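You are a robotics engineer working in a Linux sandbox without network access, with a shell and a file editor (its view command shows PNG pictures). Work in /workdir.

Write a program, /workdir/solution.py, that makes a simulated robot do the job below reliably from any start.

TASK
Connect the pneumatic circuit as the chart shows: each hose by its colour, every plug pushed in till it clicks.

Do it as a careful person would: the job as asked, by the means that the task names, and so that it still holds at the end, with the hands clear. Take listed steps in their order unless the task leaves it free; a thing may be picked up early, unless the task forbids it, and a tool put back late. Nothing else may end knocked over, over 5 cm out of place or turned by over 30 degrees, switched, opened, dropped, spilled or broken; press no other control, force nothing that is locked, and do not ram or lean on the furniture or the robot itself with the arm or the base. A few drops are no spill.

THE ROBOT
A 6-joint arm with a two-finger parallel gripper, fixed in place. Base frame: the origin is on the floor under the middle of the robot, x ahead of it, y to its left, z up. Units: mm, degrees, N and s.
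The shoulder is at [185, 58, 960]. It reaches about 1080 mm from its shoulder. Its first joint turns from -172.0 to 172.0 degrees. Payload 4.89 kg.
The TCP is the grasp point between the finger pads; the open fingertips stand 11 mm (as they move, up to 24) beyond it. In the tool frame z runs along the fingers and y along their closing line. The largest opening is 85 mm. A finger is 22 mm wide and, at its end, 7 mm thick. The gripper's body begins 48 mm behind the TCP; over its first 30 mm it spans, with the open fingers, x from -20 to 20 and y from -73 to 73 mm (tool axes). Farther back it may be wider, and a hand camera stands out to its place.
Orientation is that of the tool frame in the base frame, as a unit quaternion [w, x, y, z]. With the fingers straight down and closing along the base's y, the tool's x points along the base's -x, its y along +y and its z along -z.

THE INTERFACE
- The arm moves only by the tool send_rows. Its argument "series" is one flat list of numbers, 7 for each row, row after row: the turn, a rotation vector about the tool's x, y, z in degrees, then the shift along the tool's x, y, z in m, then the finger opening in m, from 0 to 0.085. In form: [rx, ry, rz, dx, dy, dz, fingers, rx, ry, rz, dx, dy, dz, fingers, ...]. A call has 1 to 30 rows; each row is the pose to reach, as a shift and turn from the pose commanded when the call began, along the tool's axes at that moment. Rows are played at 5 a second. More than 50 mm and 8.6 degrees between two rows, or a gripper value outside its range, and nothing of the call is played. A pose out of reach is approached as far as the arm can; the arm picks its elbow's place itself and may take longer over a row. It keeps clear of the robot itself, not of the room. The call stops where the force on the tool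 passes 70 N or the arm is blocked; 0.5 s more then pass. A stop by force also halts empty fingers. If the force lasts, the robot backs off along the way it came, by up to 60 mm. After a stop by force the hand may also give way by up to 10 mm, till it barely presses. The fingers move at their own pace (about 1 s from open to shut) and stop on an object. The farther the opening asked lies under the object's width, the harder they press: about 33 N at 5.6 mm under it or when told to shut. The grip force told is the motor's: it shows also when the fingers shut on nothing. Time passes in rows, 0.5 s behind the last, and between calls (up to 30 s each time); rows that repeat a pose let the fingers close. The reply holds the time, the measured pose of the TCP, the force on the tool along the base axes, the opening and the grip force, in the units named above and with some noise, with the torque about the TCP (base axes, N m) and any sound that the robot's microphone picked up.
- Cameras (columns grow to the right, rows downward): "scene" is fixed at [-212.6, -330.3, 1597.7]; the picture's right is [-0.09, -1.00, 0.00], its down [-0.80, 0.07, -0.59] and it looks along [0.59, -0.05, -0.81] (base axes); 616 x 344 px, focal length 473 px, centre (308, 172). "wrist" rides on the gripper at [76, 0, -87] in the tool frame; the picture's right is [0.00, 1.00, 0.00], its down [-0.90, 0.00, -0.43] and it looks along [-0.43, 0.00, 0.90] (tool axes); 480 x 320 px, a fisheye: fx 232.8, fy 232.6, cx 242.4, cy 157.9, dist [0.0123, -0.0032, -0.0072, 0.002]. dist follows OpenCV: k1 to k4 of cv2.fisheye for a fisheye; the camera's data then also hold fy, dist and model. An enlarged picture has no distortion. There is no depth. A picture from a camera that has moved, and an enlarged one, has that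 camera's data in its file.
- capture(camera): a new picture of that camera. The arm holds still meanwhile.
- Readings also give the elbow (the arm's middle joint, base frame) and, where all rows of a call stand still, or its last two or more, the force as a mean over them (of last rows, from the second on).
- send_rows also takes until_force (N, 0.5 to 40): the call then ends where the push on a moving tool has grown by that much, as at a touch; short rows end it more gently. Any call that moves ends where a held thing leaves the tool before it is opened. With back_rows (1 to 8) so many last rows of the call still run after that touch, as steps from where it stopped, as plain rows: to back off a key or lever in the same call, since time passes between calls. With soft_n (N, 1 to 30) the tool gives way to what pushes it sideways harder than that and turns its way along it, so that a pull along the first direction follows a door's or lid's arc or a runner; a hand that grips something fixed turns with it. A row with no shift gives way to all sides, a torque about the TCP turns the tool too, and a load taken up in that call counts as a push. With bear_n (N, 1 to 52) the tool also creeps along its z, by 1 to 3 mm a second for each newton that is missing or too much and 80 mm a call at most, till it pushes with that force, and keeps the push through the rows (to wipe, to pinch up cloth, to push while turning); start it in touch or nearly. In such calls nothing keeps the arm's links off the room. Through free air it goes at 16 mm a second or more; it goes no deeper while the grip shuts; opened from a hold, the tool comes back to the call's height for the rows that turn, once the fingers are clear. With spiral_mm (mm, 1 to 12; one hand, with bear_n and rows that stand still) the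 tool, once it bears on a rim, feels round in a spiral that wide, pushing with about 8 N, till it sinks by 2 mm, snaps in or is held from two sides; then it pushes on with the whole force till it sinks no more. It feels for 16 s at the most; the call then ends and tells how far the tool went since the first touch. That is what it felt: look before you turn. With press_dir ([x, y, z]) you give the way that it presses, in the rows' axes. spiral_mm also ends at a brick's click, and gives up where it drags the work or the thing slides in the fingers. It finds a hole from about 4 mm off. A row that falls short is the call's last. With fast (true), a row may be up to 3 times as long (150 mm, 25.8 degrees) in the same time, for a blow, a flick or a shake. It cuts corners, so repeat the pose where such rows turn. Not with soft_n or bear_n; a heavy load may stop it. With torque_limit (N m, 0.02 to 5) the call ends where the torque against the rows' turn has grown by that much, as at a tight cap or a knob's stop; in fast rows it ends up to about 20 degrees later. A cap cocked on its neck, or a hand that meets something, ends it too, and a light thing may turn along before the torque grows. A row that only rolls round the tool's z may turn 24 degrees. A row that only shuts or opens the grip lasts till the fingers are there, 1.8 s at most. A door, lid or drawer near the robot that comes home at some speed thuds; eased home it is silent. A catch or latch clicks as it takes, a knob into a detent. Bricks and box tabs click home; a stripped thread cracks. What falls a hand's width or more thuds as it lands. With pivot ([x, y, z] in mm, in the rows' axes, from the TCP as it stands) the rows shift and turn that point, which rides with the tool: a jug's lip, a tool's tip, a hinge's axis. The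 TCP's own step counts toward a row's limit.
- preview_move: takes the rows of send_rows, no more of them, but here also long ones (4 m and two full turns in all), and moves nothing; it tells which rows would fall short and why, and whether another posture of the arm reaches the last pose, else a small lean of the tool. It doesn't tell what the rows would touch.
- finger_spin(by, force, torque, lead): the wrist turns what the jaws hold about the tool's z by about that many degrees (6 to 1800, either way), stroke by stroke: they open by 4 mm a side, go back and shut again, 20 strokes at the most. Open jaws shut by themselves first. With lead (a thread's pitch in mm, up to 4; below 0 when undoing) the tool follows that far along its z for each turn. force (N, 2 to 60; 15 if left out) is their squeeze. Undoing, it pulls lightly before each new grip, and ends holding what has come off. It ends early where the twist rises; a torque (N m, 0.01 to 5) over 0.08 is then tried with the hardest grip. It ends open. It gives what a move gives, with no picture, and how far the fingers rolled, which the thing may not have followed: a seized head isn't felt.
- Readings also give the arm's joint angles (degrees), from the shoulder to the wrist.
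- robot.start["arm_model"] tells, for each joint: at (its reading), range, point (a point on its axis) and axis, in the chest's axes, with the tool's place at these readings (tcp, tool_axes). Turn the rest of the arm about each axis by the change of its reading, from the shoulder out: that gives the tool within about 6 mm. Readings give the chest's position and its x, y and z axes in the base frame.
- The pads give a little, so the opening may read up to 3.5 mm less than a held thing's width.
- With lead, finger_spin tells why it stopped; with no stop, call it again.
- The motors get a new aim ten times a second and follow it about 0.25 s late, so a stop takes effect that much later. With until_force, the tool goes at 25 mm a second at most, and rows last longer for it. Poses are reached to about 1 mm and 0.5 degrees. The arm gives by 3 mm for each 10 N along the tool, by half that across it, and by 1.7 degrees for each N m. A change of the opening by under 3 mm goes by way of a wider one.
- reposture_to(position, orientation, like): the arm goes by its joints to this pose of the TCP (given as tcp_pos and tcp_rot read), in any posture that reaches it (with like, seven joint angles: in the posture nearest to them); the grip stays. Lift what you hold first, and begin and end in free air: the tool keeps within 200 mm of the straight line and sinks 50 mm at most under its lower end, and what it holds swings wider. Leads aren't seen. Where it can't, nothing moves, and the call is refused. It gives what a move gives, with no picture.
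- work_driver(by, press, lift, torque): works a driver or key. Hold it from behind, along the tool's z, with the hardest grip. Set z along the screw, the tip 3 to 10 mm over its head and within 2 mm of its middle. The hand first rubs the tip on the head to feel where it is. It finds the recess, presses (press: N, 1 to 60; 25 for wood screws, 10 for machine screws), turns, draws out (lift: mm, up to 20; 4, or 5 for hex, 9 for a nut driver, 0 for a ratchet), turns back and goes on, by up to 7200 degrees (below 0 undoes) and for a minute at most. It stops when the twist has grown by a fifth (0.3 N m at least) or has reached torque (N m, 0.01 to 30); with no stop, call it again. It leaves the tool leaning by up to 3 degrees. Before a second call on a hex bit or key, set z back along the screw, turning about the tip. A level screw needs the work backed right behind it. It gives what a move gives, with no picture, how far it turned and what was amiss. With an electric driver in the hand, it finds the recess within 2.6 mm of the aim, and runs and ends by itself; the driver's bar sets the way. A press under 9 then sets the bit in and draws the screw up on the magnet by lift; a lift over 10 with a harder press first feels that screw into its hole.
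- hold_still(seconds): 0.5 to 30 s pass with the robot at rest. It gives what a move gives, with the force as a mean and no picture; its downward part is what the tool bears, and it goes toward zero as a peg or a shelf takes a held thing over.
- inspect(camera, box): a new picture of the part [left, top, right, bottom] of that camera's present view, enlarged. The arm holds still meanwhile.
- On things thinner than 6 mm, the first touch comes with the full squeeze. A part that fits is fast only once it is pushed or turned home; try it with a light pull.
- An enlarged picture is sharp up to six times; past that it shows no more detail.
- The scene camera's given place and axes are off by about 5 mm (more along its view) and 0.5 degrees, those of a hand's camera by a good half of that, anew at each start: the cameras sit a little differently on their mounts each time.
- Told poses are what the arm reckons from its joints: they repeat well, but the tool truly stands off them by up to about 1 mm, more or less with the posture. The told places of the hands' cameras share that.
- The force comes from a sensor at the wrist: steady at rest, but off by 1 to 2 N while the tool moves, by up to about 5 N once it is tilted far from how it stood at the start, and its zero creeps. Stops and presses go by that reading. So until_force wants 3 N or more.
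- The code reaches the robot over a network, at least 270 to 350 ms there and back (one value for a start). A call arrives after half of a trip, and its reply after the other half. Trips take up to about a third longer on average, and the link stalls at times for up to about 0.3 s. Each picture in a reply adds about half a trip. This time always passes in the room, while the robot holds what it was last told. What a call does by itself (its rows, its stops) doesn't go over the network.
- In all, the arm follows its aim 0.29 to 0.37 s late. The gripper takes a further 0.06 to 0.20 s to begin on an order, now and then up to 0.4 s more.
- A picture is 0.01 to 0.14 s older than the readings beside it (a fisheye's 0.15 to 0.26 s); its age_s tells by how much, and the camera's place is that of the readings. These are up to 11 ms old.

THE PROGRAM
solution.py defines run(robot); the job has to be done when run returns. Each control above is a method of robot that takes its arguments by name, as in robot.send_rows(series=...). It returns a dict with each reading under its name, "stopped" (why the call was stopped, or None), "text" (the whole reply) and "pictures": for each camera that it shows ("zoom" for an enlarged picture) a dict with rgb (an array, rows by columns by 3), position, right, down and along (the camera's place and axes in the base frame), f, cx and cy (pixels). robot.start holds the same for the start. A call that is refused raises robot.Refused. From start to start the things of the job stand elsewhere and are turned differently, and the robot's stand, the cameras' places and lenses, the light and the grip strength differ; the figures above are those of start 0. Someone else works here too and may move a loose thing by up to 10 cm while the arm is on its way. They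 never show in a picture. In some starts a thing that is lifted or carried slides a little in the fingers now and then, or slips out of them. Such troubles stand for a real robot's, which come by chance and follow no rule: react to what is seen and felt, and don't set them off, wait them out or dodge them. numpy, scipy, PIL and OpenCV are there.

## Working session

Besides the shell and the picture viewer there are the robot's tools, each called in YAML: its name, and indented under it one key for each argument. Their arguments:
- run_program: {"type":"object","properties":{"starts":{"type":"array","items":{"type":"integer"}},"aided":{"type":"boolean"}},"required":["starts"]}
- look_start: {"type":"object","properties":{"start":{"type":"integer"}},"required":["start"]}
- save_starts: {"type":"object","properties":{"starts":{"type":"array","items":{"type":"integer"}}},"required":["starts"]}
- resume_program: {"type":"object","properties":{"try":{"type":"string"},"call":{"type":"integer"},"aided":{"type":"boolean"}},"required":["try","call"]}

Start 0 reads:
time: 0.0
tcp_pos: [418.1, -451.5, 1086.7]
tcp_rot: [0.0, 0.0, 1.0, 0.0]
wrist_force: [0.0, 0.0, 0.0]
wrist_torque: [0.0, 0.0, 0.0]
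opening: 85.1
grip_force: 0.0
joint angles: [-65.0, 9.7, 0.0, 87.6, 97.4, 90.0, -65.0]
elbow: [96.9, -62.2, 1379.0]
chest position: [0.1, -0.1, 960.0]
chest axes: [[1.0, 0.0, 0.0], [0.0, 1.0, 0.0], [0.0, 0.0, 1.0]]
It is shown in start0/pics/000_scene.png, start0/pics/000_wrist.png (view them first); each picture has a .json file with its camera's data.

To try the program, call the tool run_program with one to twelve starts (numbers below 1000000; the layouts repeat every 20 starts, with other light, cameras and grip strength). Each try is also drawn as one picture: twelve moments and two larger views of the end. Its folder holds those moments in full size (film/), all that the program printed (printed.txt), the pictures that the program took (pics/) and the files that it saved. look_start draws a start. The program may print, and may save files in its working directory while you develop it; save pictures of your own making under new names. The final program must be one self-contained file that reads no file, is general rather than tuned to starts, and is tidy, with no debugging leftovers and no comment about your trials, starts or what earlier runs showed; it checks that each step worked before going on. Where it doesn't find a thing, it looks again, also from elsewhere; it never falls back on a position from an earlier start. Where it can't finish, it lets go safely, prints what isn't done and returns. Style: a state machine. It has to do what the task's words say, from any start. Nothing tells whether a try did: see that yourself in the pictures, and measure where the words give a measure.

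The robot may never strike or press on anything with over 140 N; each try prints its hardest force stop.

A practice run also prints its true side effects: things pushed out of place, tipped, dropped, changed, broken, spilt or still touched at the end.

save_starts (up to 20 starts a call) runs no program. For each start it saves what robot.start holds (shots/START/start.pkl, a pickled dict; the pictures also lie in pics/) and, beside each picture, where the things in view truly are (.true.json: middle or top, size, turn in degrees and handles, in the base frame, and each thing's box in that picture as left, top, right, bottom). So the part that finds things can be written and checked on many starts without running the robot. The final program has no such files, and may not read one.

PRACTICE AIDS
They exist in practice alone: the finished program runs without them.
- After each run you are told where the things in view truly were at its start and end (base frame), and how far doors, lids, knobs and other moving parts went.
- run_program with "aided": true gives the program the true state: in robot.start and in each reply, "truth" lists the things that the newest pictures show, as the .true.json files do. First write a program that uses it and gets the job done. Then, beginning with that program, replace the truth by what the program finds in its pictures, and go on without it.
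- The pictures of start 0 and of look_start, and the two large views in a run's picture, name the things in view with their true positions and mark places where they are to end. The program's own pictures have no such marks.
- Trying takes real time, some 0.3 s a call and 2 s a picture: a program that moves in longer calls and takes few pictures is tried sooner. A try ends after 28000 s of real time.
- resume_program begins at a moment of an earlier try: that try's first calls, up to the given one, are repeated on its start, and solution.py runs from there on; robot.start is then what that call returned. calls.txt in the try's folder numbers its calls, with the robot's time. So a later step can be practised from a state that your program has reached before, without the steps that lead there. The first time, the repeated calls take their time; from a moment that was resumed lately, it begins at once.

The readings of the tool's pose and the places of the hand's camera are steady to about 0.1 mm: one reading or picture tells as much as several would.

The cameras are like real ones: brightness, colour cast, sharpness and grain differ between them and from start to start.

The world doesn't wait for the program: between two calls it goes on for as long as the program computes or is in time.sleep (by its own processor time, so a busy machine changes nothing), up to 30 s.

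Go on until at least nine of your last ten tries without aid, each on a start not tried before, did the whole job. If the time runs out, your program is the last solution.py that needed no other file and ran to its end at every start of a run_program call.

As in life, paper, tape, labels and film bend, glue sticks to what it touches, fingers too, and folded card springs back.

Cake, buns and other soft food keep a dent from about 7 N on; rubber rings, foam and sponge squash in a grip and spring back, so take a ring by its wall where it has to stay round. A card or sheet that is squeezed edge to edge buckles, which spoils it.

```bash
cd /workdir; ls -laR . | head -50; cat start0/pics/*.json; nproc; free -g; python3 -c "import cv2, scipy, numpy; print(cv2.__version__, scipy.__version__, numpy.__version__)"
```

```text
.:
total 16
drwxr-xr-x  4 agent agent 4096 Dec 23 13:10 .
drwxr-xr-x 22 root  root  4096 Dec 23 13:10 ..
drwxr-xr-x  2 agent agent 4096 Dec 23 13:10 pics
drwxr-xr-x  3 agent agent 4096 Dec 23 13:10 start0

./pics:
total 8
drwxr-xr-x 2 agent agent 4096 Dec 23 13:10 .
drwxr-xr-x 4 agent agent 4096 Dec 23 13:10 ..

./start0:
total 12
drwxr-xr-x 3 agent agent 4096 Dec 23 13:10 .
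drwxr-xr-x 4 agent agent 4096 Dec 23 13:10 ..
drwxr-xr-x 2 agent agent 4096 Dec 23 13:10 pics

./start0/pics:
total 600
drwxr-xr-x 2 agent agent   4096 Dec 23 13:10 .
drwxr-xr-x 3 agent agent   4096 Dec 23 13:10 ..
-rw-r--r-- 1 agent agent    197 Jan  1  1970 000_scene.json
-rw-r--r-- 1 agent agent 334059 Jan  1  1970 000_scene.png
-rw-r--r-- 1 agent agent    271 Jan  1  1970 000_wrist.json
-rw-r--r-- 1 agent agent 259712 Jan  1  1970 000_wrist.png
{"position": [-212.6, -330.3, 1597.7], "right": [-0.092, -0.9958, 0.0], "down": [-0.802, 0.0741, -0.5927], "along": [0.5902, -0.0545, -0.8054], "f": 472.6, "cx": 308.0, "cy": 172.0, "age_s": 0.095}{"position": [340.8, -450.8, 1173.3], "right": [-0.0001, 1.0, 0.0009], "down": [0.9031, -0.0003, 0.4294], "along": [0.4294, 0.0008, -0.9031], "f": 232.8, "cx": 242.4, "cy": 157.9, "fy": 232.6, "dist": [0.0123, -0.0032, -0.0072, 0.002], "model": "fisheye", "age_s": 0.198}2
               total        used        free      shared  buff/cache   available
Mem:               3           0           3           0           0           3
Swap:              0           0           0
4.12.0 1.16.1 2.3.5
```

View /workdir/start0/pics/000_scene.png

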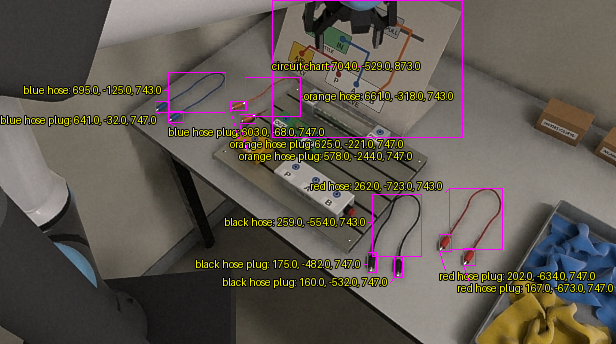

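View /workdir/start0/pics/000_wrist.png

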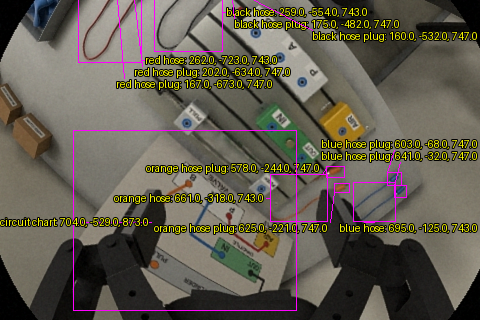

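save_starts:
  starts: [0,1,2,3,4,5,6,7,8,9,10,11,12,13,14,15,16,17,18,19]

```text
shots/0: start.pkl, pics/000_scene.true.json, pics/000_wrist.true.json
shots/1: start.pkl, pics/000_scene.true.json, pics/000_wrist.true.json
shots/2: start.pkl, pics/000_scene.true.json, pics/000_wrist.true.json
shots/3: start.pkl, pics/000_scene.true.json, pics/000_wrist.true.json
shots/4: start.pkl, pics/000_scene.true.json, pics/000_wrist.true.json
shots/5: start.pkl, pics/000_scene.true.json, pics/000_wrist.true.json
shots/6: start.pkl, pics/000_scene.true.json, pics/000_wrist.true.json
shots/7: start.pkl, pics/000_scene.true.json, pics/000_wrist.true.json
shots/8: start.pkl, pics/000_scene.true.json, pics/000_wrist.true.json
shots/9: start.pkl, pics/000_scene.true.json, pics/000_wrist.true.json
shots/10: start.pkl, pics/000_scene.true.json, pics/000_wrist.true.json
shots/11: start.pkl, pics/000_scene.true.json, pics/000_wrist.true.json
shots/12: start.pkl, pics/000_scene.true.json, pics/000_wrist.true.json
shots/13: start.pkl, pics/000_scene.true.json, pics/000_wrist.true.json
shots/14: start.pkl, pics/000_scene.true.json, pics/000_wrist.true.json
shots/15: start.pkl, pics/000_scene.true.json, pics/000_wrist.true.json
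shots/16: start.pkl, pics/000_scene.true.json, pics/000_wrist.true.json
shots/17: start.pkl, pics/000_scene.true.json, pics/000_wrist.true.json
shots/18: start.pkl, pics/000_scene.true.json, pics/000_wrist.true.json
shots/19: start.pkl, pics/000_scene.true.json, pics/000_wrist.true.json
```

```bash
cd /workdir; ls -R shots/0; cat shots/0/pics/000_scene.true.json; python3 -c "
import pickle
d=pickle.load(open('shots/0/start.pkl','rb'))
for k,v in d.items():
    if k=='pictures':
        for c,p in v.items(): print(c,{a:(b if a!='rgb' else b.shape) for a,b in p.items()})
    else: print(k,v)
"
python3 -c "
import cv2,numpy as np
for c in ['scene','wrist']:
  for k in range(0,20,6):
    ims=[cv2.imread(f'shots/{i%20}/pics/000_{c}.png') for i in range(k,k+6)]
    cv2.imwrite(f'pics/m_{c}_{k}.png',np.vstack([np.hstack(ims[j:j+2]) for j in (0,2,4)]))
"
```

```text
shots/0:
pics
start.pkl

shots/0/pics:
000_scene.json
000_scene.png
000_scene.true.json
000_wrist.json
000_wrist.png
000_wrist.true.json
{"time_s": 0.0, "things": [{"name": "red hose", "centre": [262.0, -723.0, 743.0], "corners": [[216.0, -647.0, 747.0], [181.0, -685.0, 747.0], [299.0, -779.0, 742.0], [324.0, -759.0, 742.0]], "top_z": 747.0, "box": [449, 188, 502, 249]}, {"name": "red hose plug", "centre": [202.0, -634.0, 747.0], "size": [14.0, 14.0, 42.0], "yaw": -132.0, "tilt": 90, "foot_top_z": [740.0, 754.0], "box": [439, 234, 451, 251]}, {"name": "red hose plug", "centre": [167.0, -673.0, 747.0], "size": [14.0, 14.0, 42.0], "yaw": -132.0, "tilt": 90, "foot_top_z": [740.0, 754.0], "box": [463, 248, 475, 265]}, {"name": "blue hose", "centre": [695.0, -125.0, 743.0], "corners": [[654.0, -46.0, 747.0], [616.0, -82.0, 747.0], [736.0, -186.0, 742.0], [755.0, -161.0, 742.0]], "top_z": 747.0, "box": [168, 72, 225, 112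]}, {"name": "blue hose plug", "centre": [641.0, -32.0, 747.0], "size": [14.0, 14.0, 42.0], "yaw": -136.0, "tilt": 90, "foot_top_z": [740.0, 754.0], "box": [155, 101, 169, 112]}, {"name": "blue hose plug", "centre": [603.0, -68.0, 747.0], "size": [14.0, 14.0, 42.0], "yaw": -136.0, "tilt": 90, "foot_top_z": [740.0, 754.0], "box": [168, 111, 183, 122]}, {"name": "black hose", "centre": [259.0, -554.0, 743.0], "corners": [[193.0, -487.0, 747.0], [178.0, -537.0, 747.0], [306.0, -606.0, 742.0], [325.0, -579.0, 742.0]], "top_z": 747.0, "box": [372, 194, 421, 256]}, {"name": "black hose plug", "centre": [175.0, -482.0, 747.0], "size": [14.0, 14.0, 42.0], "yaw": -106.0, "tilt": 90, "foot_top_z": [740.0, 754.0], "box": [367, 252, 376, 272]}, {"name": "black hose plug", "centre": [160.0, -532.0, 747.0], "size": [14.0, 14.0, 42.0], "yaw": -106.0, "tilt": 90, "foot_top_z": [740.0, 754.0], "box": [394, 256, 402, 277]}, {"name": "orange hose", "centre": [661.0, -318.0, 743.0], "corners": [[586.0, -261.0, 747.0], [689.0, -381.0, 742.0], [718.0, -357.0, 742.0], [633.0, -238.0, 747.0]], "top_z": 747.0, "box": [245, 77, 300, 116]}, {"name": "orange hose plug", "centre": [625.0, -221.0, 747.0], "size": [14.0, 14.0, 42.0], "yaw": -154.0, "tilt": 90, "foot_top_z": [740.0, 754.0], "box": [230, 101, 246, 110]}, {"name": "orange hose plug", "centre": [578.0, -244.0, 747.0], "size": [14.0, 14.0, 42.0], "yaw": -154.0, "tilt": 90, "foot_top_z": [740.0, 754.0], "box": [239, 114, 255, 123]}, {"name": "circuit chart", "centre": [704.0, -529.0, 873.0], "size": [420.0, 193.0, 265.0], "yaw": -136.0, "tilt": 0, "foot_top_z": [740.0, 1005.0], "box": [272, 0, 462, 137]}]}stopped None
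text time: 0.0
tcp_pos: [418.1, -451.5, 1086.7]
tcp_rot: [0.0, 0.0, 1.0, 0.0]
wrist_force: [0.0, 0.0, 0.0]
wrist_torque: [0.0, 0.0, 0.0]
opening: 85.1
grip_force: 0.0
joint angles: [-65.0, 9.7, 0.0, 87.6, 97.4, 90.0, -65.0]
elbow: [96.9, -62.2, 1379.0]
chest position: [0.1, -0.1, 960.0]
chest axes: [[1.0, 0.0, 0.0], [0.0, 1.0, 0.0], [0.0, 0.0, 1.0]]
time 0.0
tcp_pos [418.1, -451.5, 1086.7]
tcp_rot [0.0, 0.0, 1.0, 0.0]
wrist_force [0.0, 0.0, 0.0]
wrist_torque [0.0, 0.0, 0.0]
opening 85.1
grip_force 0.0
joint angles [-65.0, 9.7, 0.0, 87.6, 97.4, 90.0, -65.0]
elbow [96.9, -62.2, 1379.0]
chest position [0.1, -0.1, 960.0]
chest axes [[1.0, 0.0, 0.0], [0.0, 1.0, 0.0], [0.0, 0.0, 1.0]]
scene {'position': array([-212.6, -330.3, 1597.7]), 'right': array([-0.092 , -0.9958,  0.    ]), 'down': array([-0.802 ,  0.0741, -0.5927]), 'along': array([ 0.5902, -0.0545, -0.8054]), 'f': 472.6, 'cx': 308.0, 'cy': 172.0, 'age_s': 0.095, 'rgb': (344, 616, 3)}
wrist {'position': array([ 340.8, -450.8, 1173.3]), 'right': array([-1.e-04,  1.e+00,  9.e-04]), 'down': array([ 9.031e-01, -3.000e-04,  4.294e-01]), 'along': array([ 4.294e-01,  8.000e-04, -9.031e-01]), 'f': 232.8, 'cx': 242.4, 'cy': 157.9, 'fy': 232.6, 'dist': array([ 0.0123, -0.0032, -0.0072,  0.002 ]), 'model': 'fisheye', 'age_s': 0.198, 'rgb': (320, 480, 3)}
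arm_model {'at': [-65.02, 9.73, 0.0, 87.64, 97.38, 90.0, -65.02], 'range': [[-170.0, 170.0], [-95.0, 112.0], [0.0, 0.0], [2.0, 164.0], [-66.0, 273.0], [-170.0, 170.0], [-175.0, 175.0]], 'point': [[60.0, 0.0, 0.0], [185.1, 58.3, 0.0], [185.1, 58.3, 0.0], [96.7, -62.2, 418.9], [260.8, -414.6, 368.6], [376.0, -360.9, 368.6], [418.2, -451.6, 268.6]], 'axis': [[0.0, 0.0, 1.0], [0.9065, 0.4223, 0.0], [0.0, 0.0, 0.0], [0.9065, 0.4223, 0.0], [-0.9065, -0.4223, 0.0], [-0.4223, 0.9065, -0.0002], [0.0001, -0.0002, -1.0]], 'slides': [False, False, False, False, False, False, False], 'tcp': [418.2, -451.6, 126.6], 'tool_axes': [[-1.0, 0.0001, -0.0001], [0.0001, 1.0, -0.0002], [0.0001, -0.0002, -1.0]]}
```

View /workdir/pics/m_scene_0.png

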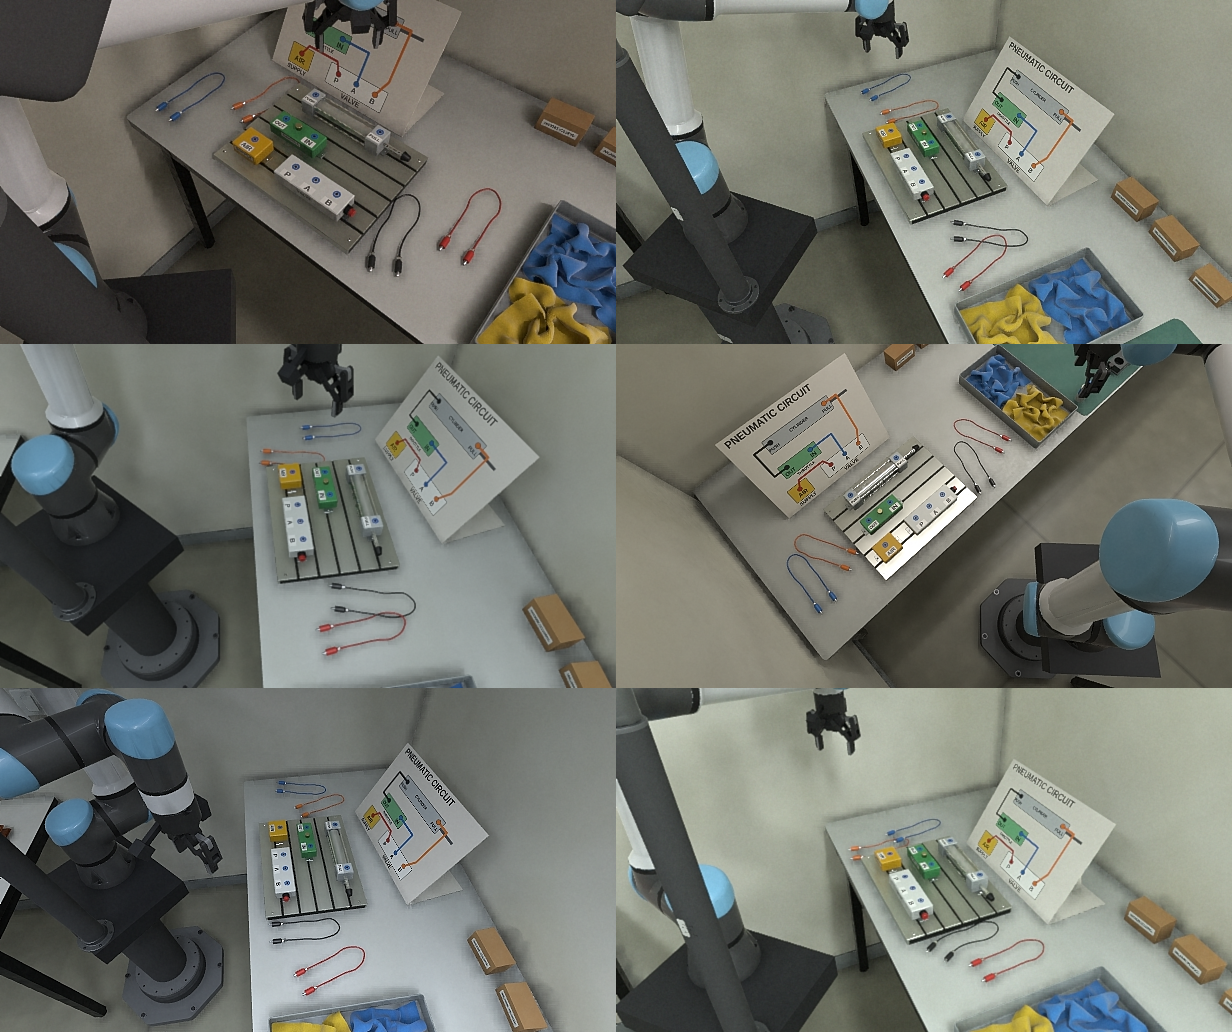

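View /workdir/pics/m_scene_6.png

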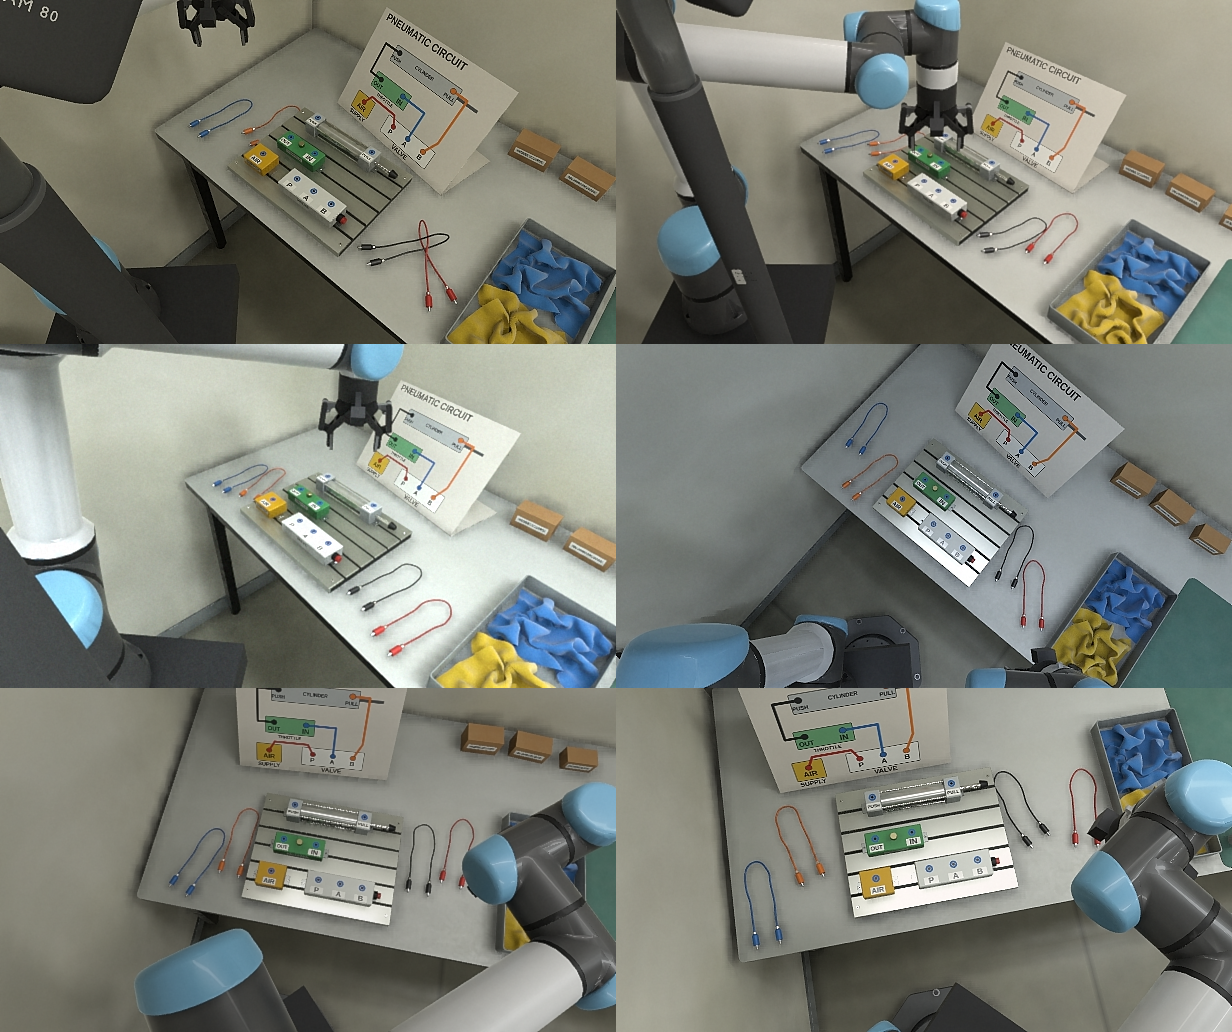

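View /workdir/pics/m_scene_12.png

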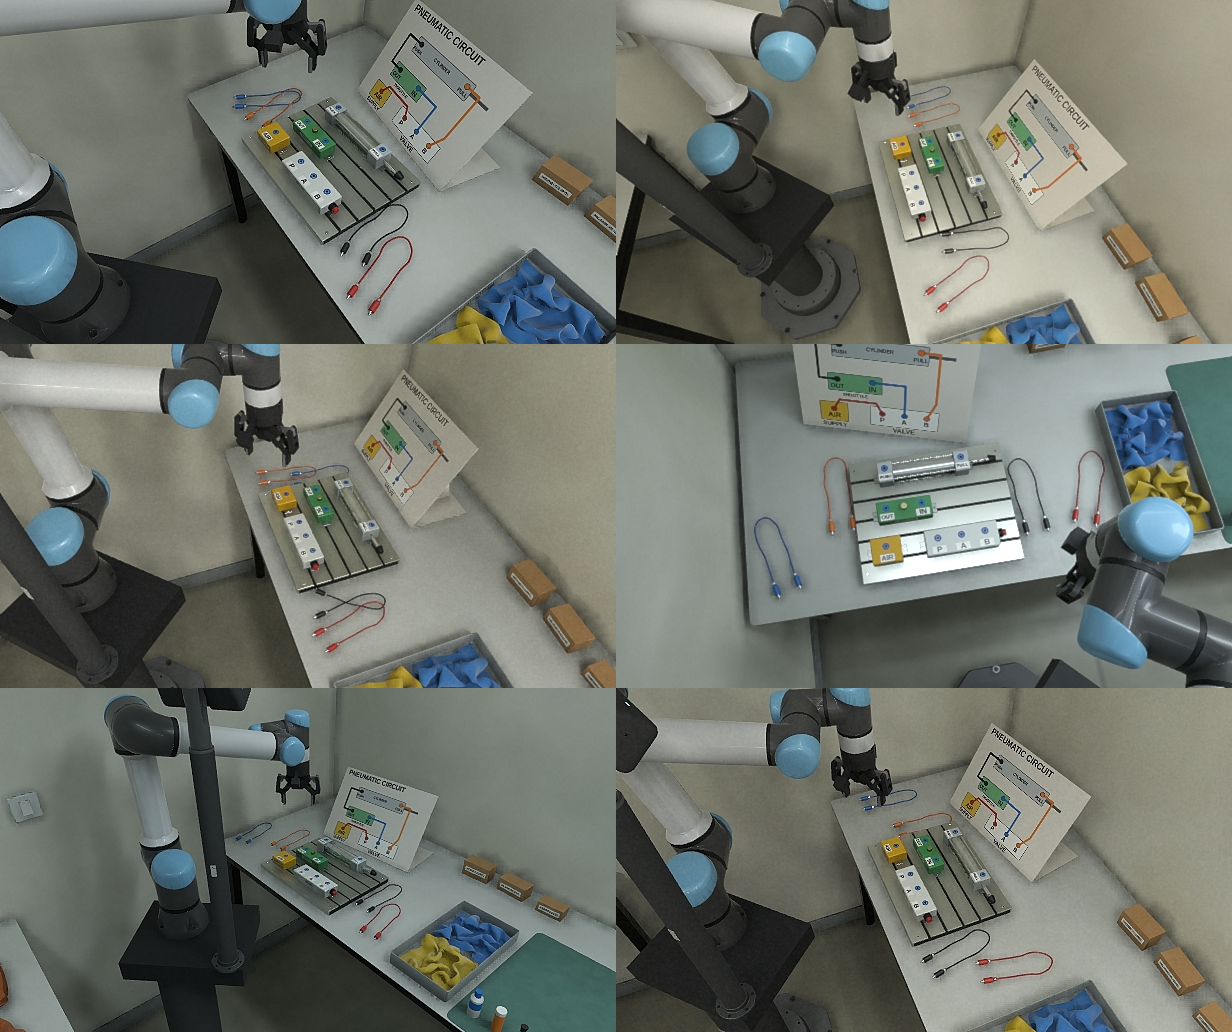

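View /workdir/pics/m_scene_18.png

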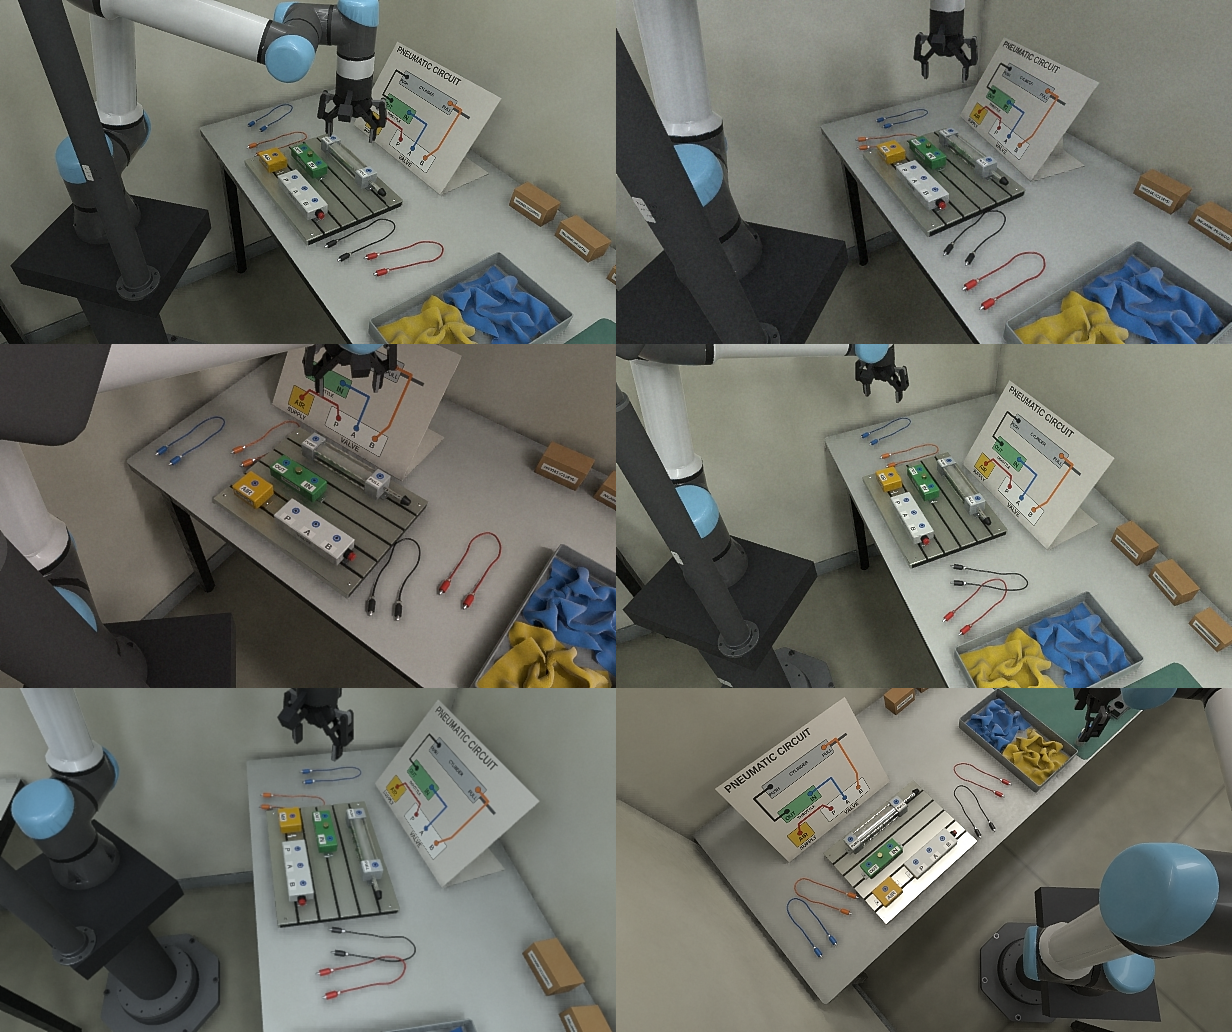

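```bash
cd /workdir; python3 -c "
import pickle,json,numpy as np
for i in range(20):
    d=pickle.load(open(f'shots/{i}/start.pkl','rb'))
    t=json.load(open(f'shots/{i}/pics/000_scene.true.json'))['things']
    s=d['pictures']['scene']
    print(i,d['tcp_pos'],d['tcp_rot'],d['joint angles'],d['chest position'],d['arm_model']['point'][:2],s['position'],s['f'])
    ch=[x for x in t if 'chart' in x['name']]
    if ch:
        c=np.array(ch[0]['centre']);a=np.radians(ch[0]['yaw']);R=np.array([[np.cos(a),np.sin(a)],[-np.sin(a),np.cos(a)]])
        print('   chart',ch[0]['centre'],ch[0]['yaw'],ch[0]['size'],'robot',(R@(np.array([60,0])-c[:2])).round())
        for x in t:
            if 'plug' in x['name']: print('     ',x['name'],x['centre'],(R@(np.array(x['centre'])-c)[:2]).round(),(x['yaw']-ch[0]['yaw']+180)%360-180,x['tilt'])
            elif 'hose' not in x['name'] and 'chart' not in x['name']: print(x)
"

```

```text
0 [418.1, -451.5, 1086.7] [0.0, 0.0, 1.0, 0.0] [-65.0, 9.7, 0.0, 87.6, 97.4, 90.0, -65.0] [0.1, -0.1, 960.0] [[60.0, 0.0, 0.0], [185.1, 58.3, 0.0]] [-212.6 -330.3 1597.7] 472.6
   chart [704.0, -529.0, 873.0] -136.0 [420.0, 193.0, 265.0] robot [  96. -828.]
      red hose plug [202.0, -634.0, 747.0] [ 434. -273.] 4.0 90
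      red hose plug [167.0, -673.0, 747.0] [ 486. -269.] 4.0 90
      blue hose plug [641.0, -32.0, 747.0] [-300. -401.] 0.0 90
      blue hose plug [603.0, -68.0, 747.0] [-248. -402.] 0.0 90
      black hose plug [175.0, -482.0, 747.0] [ 348. -401.] 30.0 90
      black hose plug [160.0, -532.0, 747.0] [ 393. -376.] 30.0 90
      orange hose plug [625.0, -221.0, 747.0] [-157. -276.] -18.0 90
      orange hose plug [578.0, -244.0, 747.0] [-107. -293.] -18.0 90
1 [589.7, -234.5, 1035.8] [0.0, 0.0, 1.0, 0.0] [-37.2, 11.4, 0.0, 93.2, 104.6, 90.1, -37.2] [-0.2, -0.0, 960.0] [[60.0, 0.0, 0.0], [143.5, 109.9, 0.0]] [-433.  -742.6 1752.4] 472.6
2 [450.7, -420.5, 1110.5] [0.0, 0.0, 1.0, 0.0] [-60.6, 9.1, 0.0, 84.9, 94.0, 90.0, -60.6] [0.0, -0.1, 960.0] [[60.0, 0.0, 0.0], [180.2, 67.8, 0.0]] [ -65.1 -789.4 1569.3] 378.1
3 [137.1, -543.7, 1097.9] [0.0, 0.0, 1.0, 0.0] [-96.1, 5.8, 0.0, 90.5, 96.3, 90.0, -96.1] [0.1, 0.1, 960.0] [[60.0, 0.0, 0.0], [197.2, -14.6, 0.0]] [ 487.7   36.6 1777.9] 346.8
4 [141.5, -412.1, 1081.8] [0.0, 0.0, 1.0, 0.0] [-97.4, -12.3, 0.0, 109.8, 97.5, 90.0, -97.4] [0.1, -0.2, 960.2] [[60.0, 0.0, 0.0], [196.8, -17.9, 0.0]] [ -44.4 -824.2 1577.9] 321.9
5 [582.3, -14.0, 1097.7] [0.001, 0.0, 1.0, 0.0] [-16.4, 2.1, 0.0, 94.5, 96.7, 90.0, -16.4] [0.0, -0.1, 960.0] [[60.0, 0.0, 0.0], [98.9, 132.4, 0.0]] [-439.7 -677.7 1586.2] 472.6
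6 [522.1, -204.0, 1100.1] [0.0, 0.0, 1.0, 0.0] [-39.2, -0.4, 0.0, 96.6, 96.3, 90.0, -39.2] [0.0, 0.1, 959.9] [[60.0, 0.0, 0.0], [147.2, 107.0, 0.0]] [-234.9 -348.7 1613.3] 421.7
7 [250.6, -449.2, 1075.9] [0.0, 0.0, 1.0, 0.0] [-83.0, -2.3, 0.0, 102.1, 99.8, 90.0, -82.9] [-0.1, -0.0, 959.8] [[60.0, 0.0, 0.0], [197.0, 16.9, 0.0]] [-531.1 -441.1 1662.4] 472.6
8 [497.8, -399.9, 1037.5] [0.0, 0.0, 1.0, 0.001] [-55.5, 13.2, 0.0, 90.6, 103.8, 90.0, -55.4] [-0.0, 0.1, 959.9] [[60.0, 0.0, 0.0], [173.7, 78.2, 0.0]] [-203.1 -366.4 1415.3] 371.3
   chart [785.0, -634.0, 873.0] -144.0 [420.0, 193.0, 265.0] robot [ 214. -939.]
      red hose plug [247.0, -473.0, 747.0] [ 341. -446.] 1.0 90
      red hose plug [205.0, -504.0, 747.0] [ 393. -446.] 1.0 90
      blue hose plug [742.0, 8.0, 747.0] [-343. -545.] 14.0 90
      blue hose plug [709.0, -32.0, 747.0] [-292. -532.] 14.0 90
      black hose plug [348.0, -423.0, 747.0] [ 230. -428.] 1.0 90
      black hose plug [307.0, -454.0, 747.0] [ 281. -427.] 1.0 90
      orange hose plug [696.0, -86.0, 747.0] [-250. -496.] 31.0 90
      orange hose plug [676.0, -133.0, 747.0] [-206. -469.] 31.0 90
9 [122.0, -466.8, 1042.9] [0.0, 0.0, 1.0, 0.0] [-99.0, -3.7, 0.0, 108.4, 104.6, 90.0, -99.0] [-0.1, 0.0, 960.0] [[60.0, 0.0, 0.0], [196.3, -21.6, 0.0]] [ 272.6 -272.8 1803.1] 348.9
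10 [126.0, -613.9, 1049.4] [0.001, 0.0, 1.0, 0.0] [-96.5, 16.2, 0.0, 85.1, 101.3, 89.9, -96.4] [0.1, 0.2, 960.0] [[60.0, 0.0, 0.0], [197.1, -15.5, 0.0]] [ 158.8 -213.7 1769.6] 405.9
11 [102.3, -501.6, 1095.3] [0.0, 0.0, 1.0, 0.0] [-100.6, -0.5, 0.0, 97.5, 97.0, 90.0, -100.6] [0.1, 0.0, 960.0] [[60.0, 0.0, 0.0], [195.6, -25.4, 0.0]] [ 249.9 -198.7 1823.5] 472.6
12 [504.4, -290.3, 1069.2] [0.0, 0.0, 1.0, 0.0] [-47.8, 3.8, 0.0, 96.9, 100.7, 90.0, -47.8] [0.1, 0.0, 960.0] [[60.0, 0.0, 0.0], [162.2, 92.7, 0.0]] [-123.3 -454.5 1537.6] 397.8
13 [338.5, -321.1, 1060.6] [-0.001, 0.0, 1.0, 0.001] [-67.4, -11.0, 0.0, 111.9, 100.9, 90.0, -67.4] [0.1, 0.0, 960.0] [[60.0, 0.0, 0.0], [187.4, 53.0, 0.0]] [-136.1 -698.9 1628.6] 326.2
14 [387.9, -360.7, 1110.8] [-0.001, 0.0, 1.0, -0.001] [-63.6, -3.0, 0.0, 97.6, 94.6, 90.1, -63.6] [0.0, 0.0, 960.0] [[60.0, 0.0, 0.0], [183.6, 61.3, 0.0]] [-312.4 -782.  1786.9] 472.6
15 [274.8, -332.3, 1021.1] [0.0, 0.0, 1.0, 0.0] [-76.9, -14.2, 0.0, 120.3, 106.1, 90.0, -76.9] [0.0, 0.1, 960.2] [[60.0, 0.0, 0.0], [194.4, 31.3, 0.0]] [ 418.6  -75.9 1805.5] 453.9
16 [423.1, -319.7, 1044.7] [0.0, 0.0, 1.0, 0.0] [-57.5, -2.0, 0.0, 106.4, 104.4, 90.0, -57.5] [0.1, 0.1, 959.8] [[60.0, 0.0, 0.0], [176.3, 74.2, 0.0]] [-1012.8  -469.1  1745.8] 472.6
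   chart [673.0, -618.0, 873.0] -128.0 [420.0, 193.0, 265.0] robot [-110. -864.]
      red hose plug [133.0, -550.0, 747.0] [ 279. -467.] 6.0 90
      red hose plug [105.0, -594.0, 747.0] [ 331. -462.] 6.0 90
      blue hose plug [667.0, -44.0, 747.0] [-449. -358.] 9.0 90
      black hose plug [271.0, -542.0, 747.0] [ 188. -364.] -7.0 90
      black hose plug [235.0, -579.0, 747.0] [ 239. -369.] -7.0 90
      orange hose plug [634.0, -195.0, 747.0] [-309. -291.] 1.0 90
      orange hose plug [603.0, -237.0, 747.0] [-257. -290.] 1.0 90
17 [381.2, -286.8, 1081.8] [0.0, 0.0, 1.0, 0.0] [-59.9, -10.7, 0.0, 108.6, 97.9, 90.0, -59.9] [0.0, 0.1, 959.8] [[60.0, 0.0, 0.0], [179.4, 69.3, 0.0]] [-363.3 -752.5 1828.3] 472.6
18 [253.9, -549.1, 1026.1] [0.0, 0.0, 1.0, 0.0] [-83.8, 12.2, 0.0, 93.7, 105.8, 90.0, -83.8] [-0.1, 0.2, 960.1] [[60.0, 0.0, 0.0], [197.2, 14.8, 0.0]] [-609.9 -695.2 1603.8] 472.6
19 [520.7, -345.5, 1030.8] [0.0, 0.0, 1.0, 0.0] [-50.3, 11.1, 0.0, 94.3, 105.4, 90.0, -50.3] [0.1, 0.1, 960.1] [[60.0, 0.0, 0.0], [166.2, 88.1, 0.0]] [-298.9 -501.9 1357.5] 364.1
   chart [763.0, -539.0, 873.0] -142.0 [420.0, 193.0, 265.0] robot [ 222. -858.]
      red hose plug [158.0, -481.0, 747.0] [ 441. -418.] 10.0 90
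      red hose plug [124.0, -520.0, 747.0] [ 492. -408.] 10.0 90
      blue hose plug [768.0, -68.0, 747.0] [-294. -368.] 10.0 90
      blue hose plug [734.0, -107.0, 747.0] [-243. -358.] 10.0 90
      black hose plug [239.0, -421.0, 747.0] [ 340. -416.] 35.0 90
      black hose plug [224.0, -471.0, 747.0] [ 383. -385.] 35.0 90
      orange hose plug [630.0, -56.0, 747.0] [-193. -462.] -11.0 90
      orange hose plug [583.0, -79.0, 747.0] [-141. -473.] -11.0 90
```

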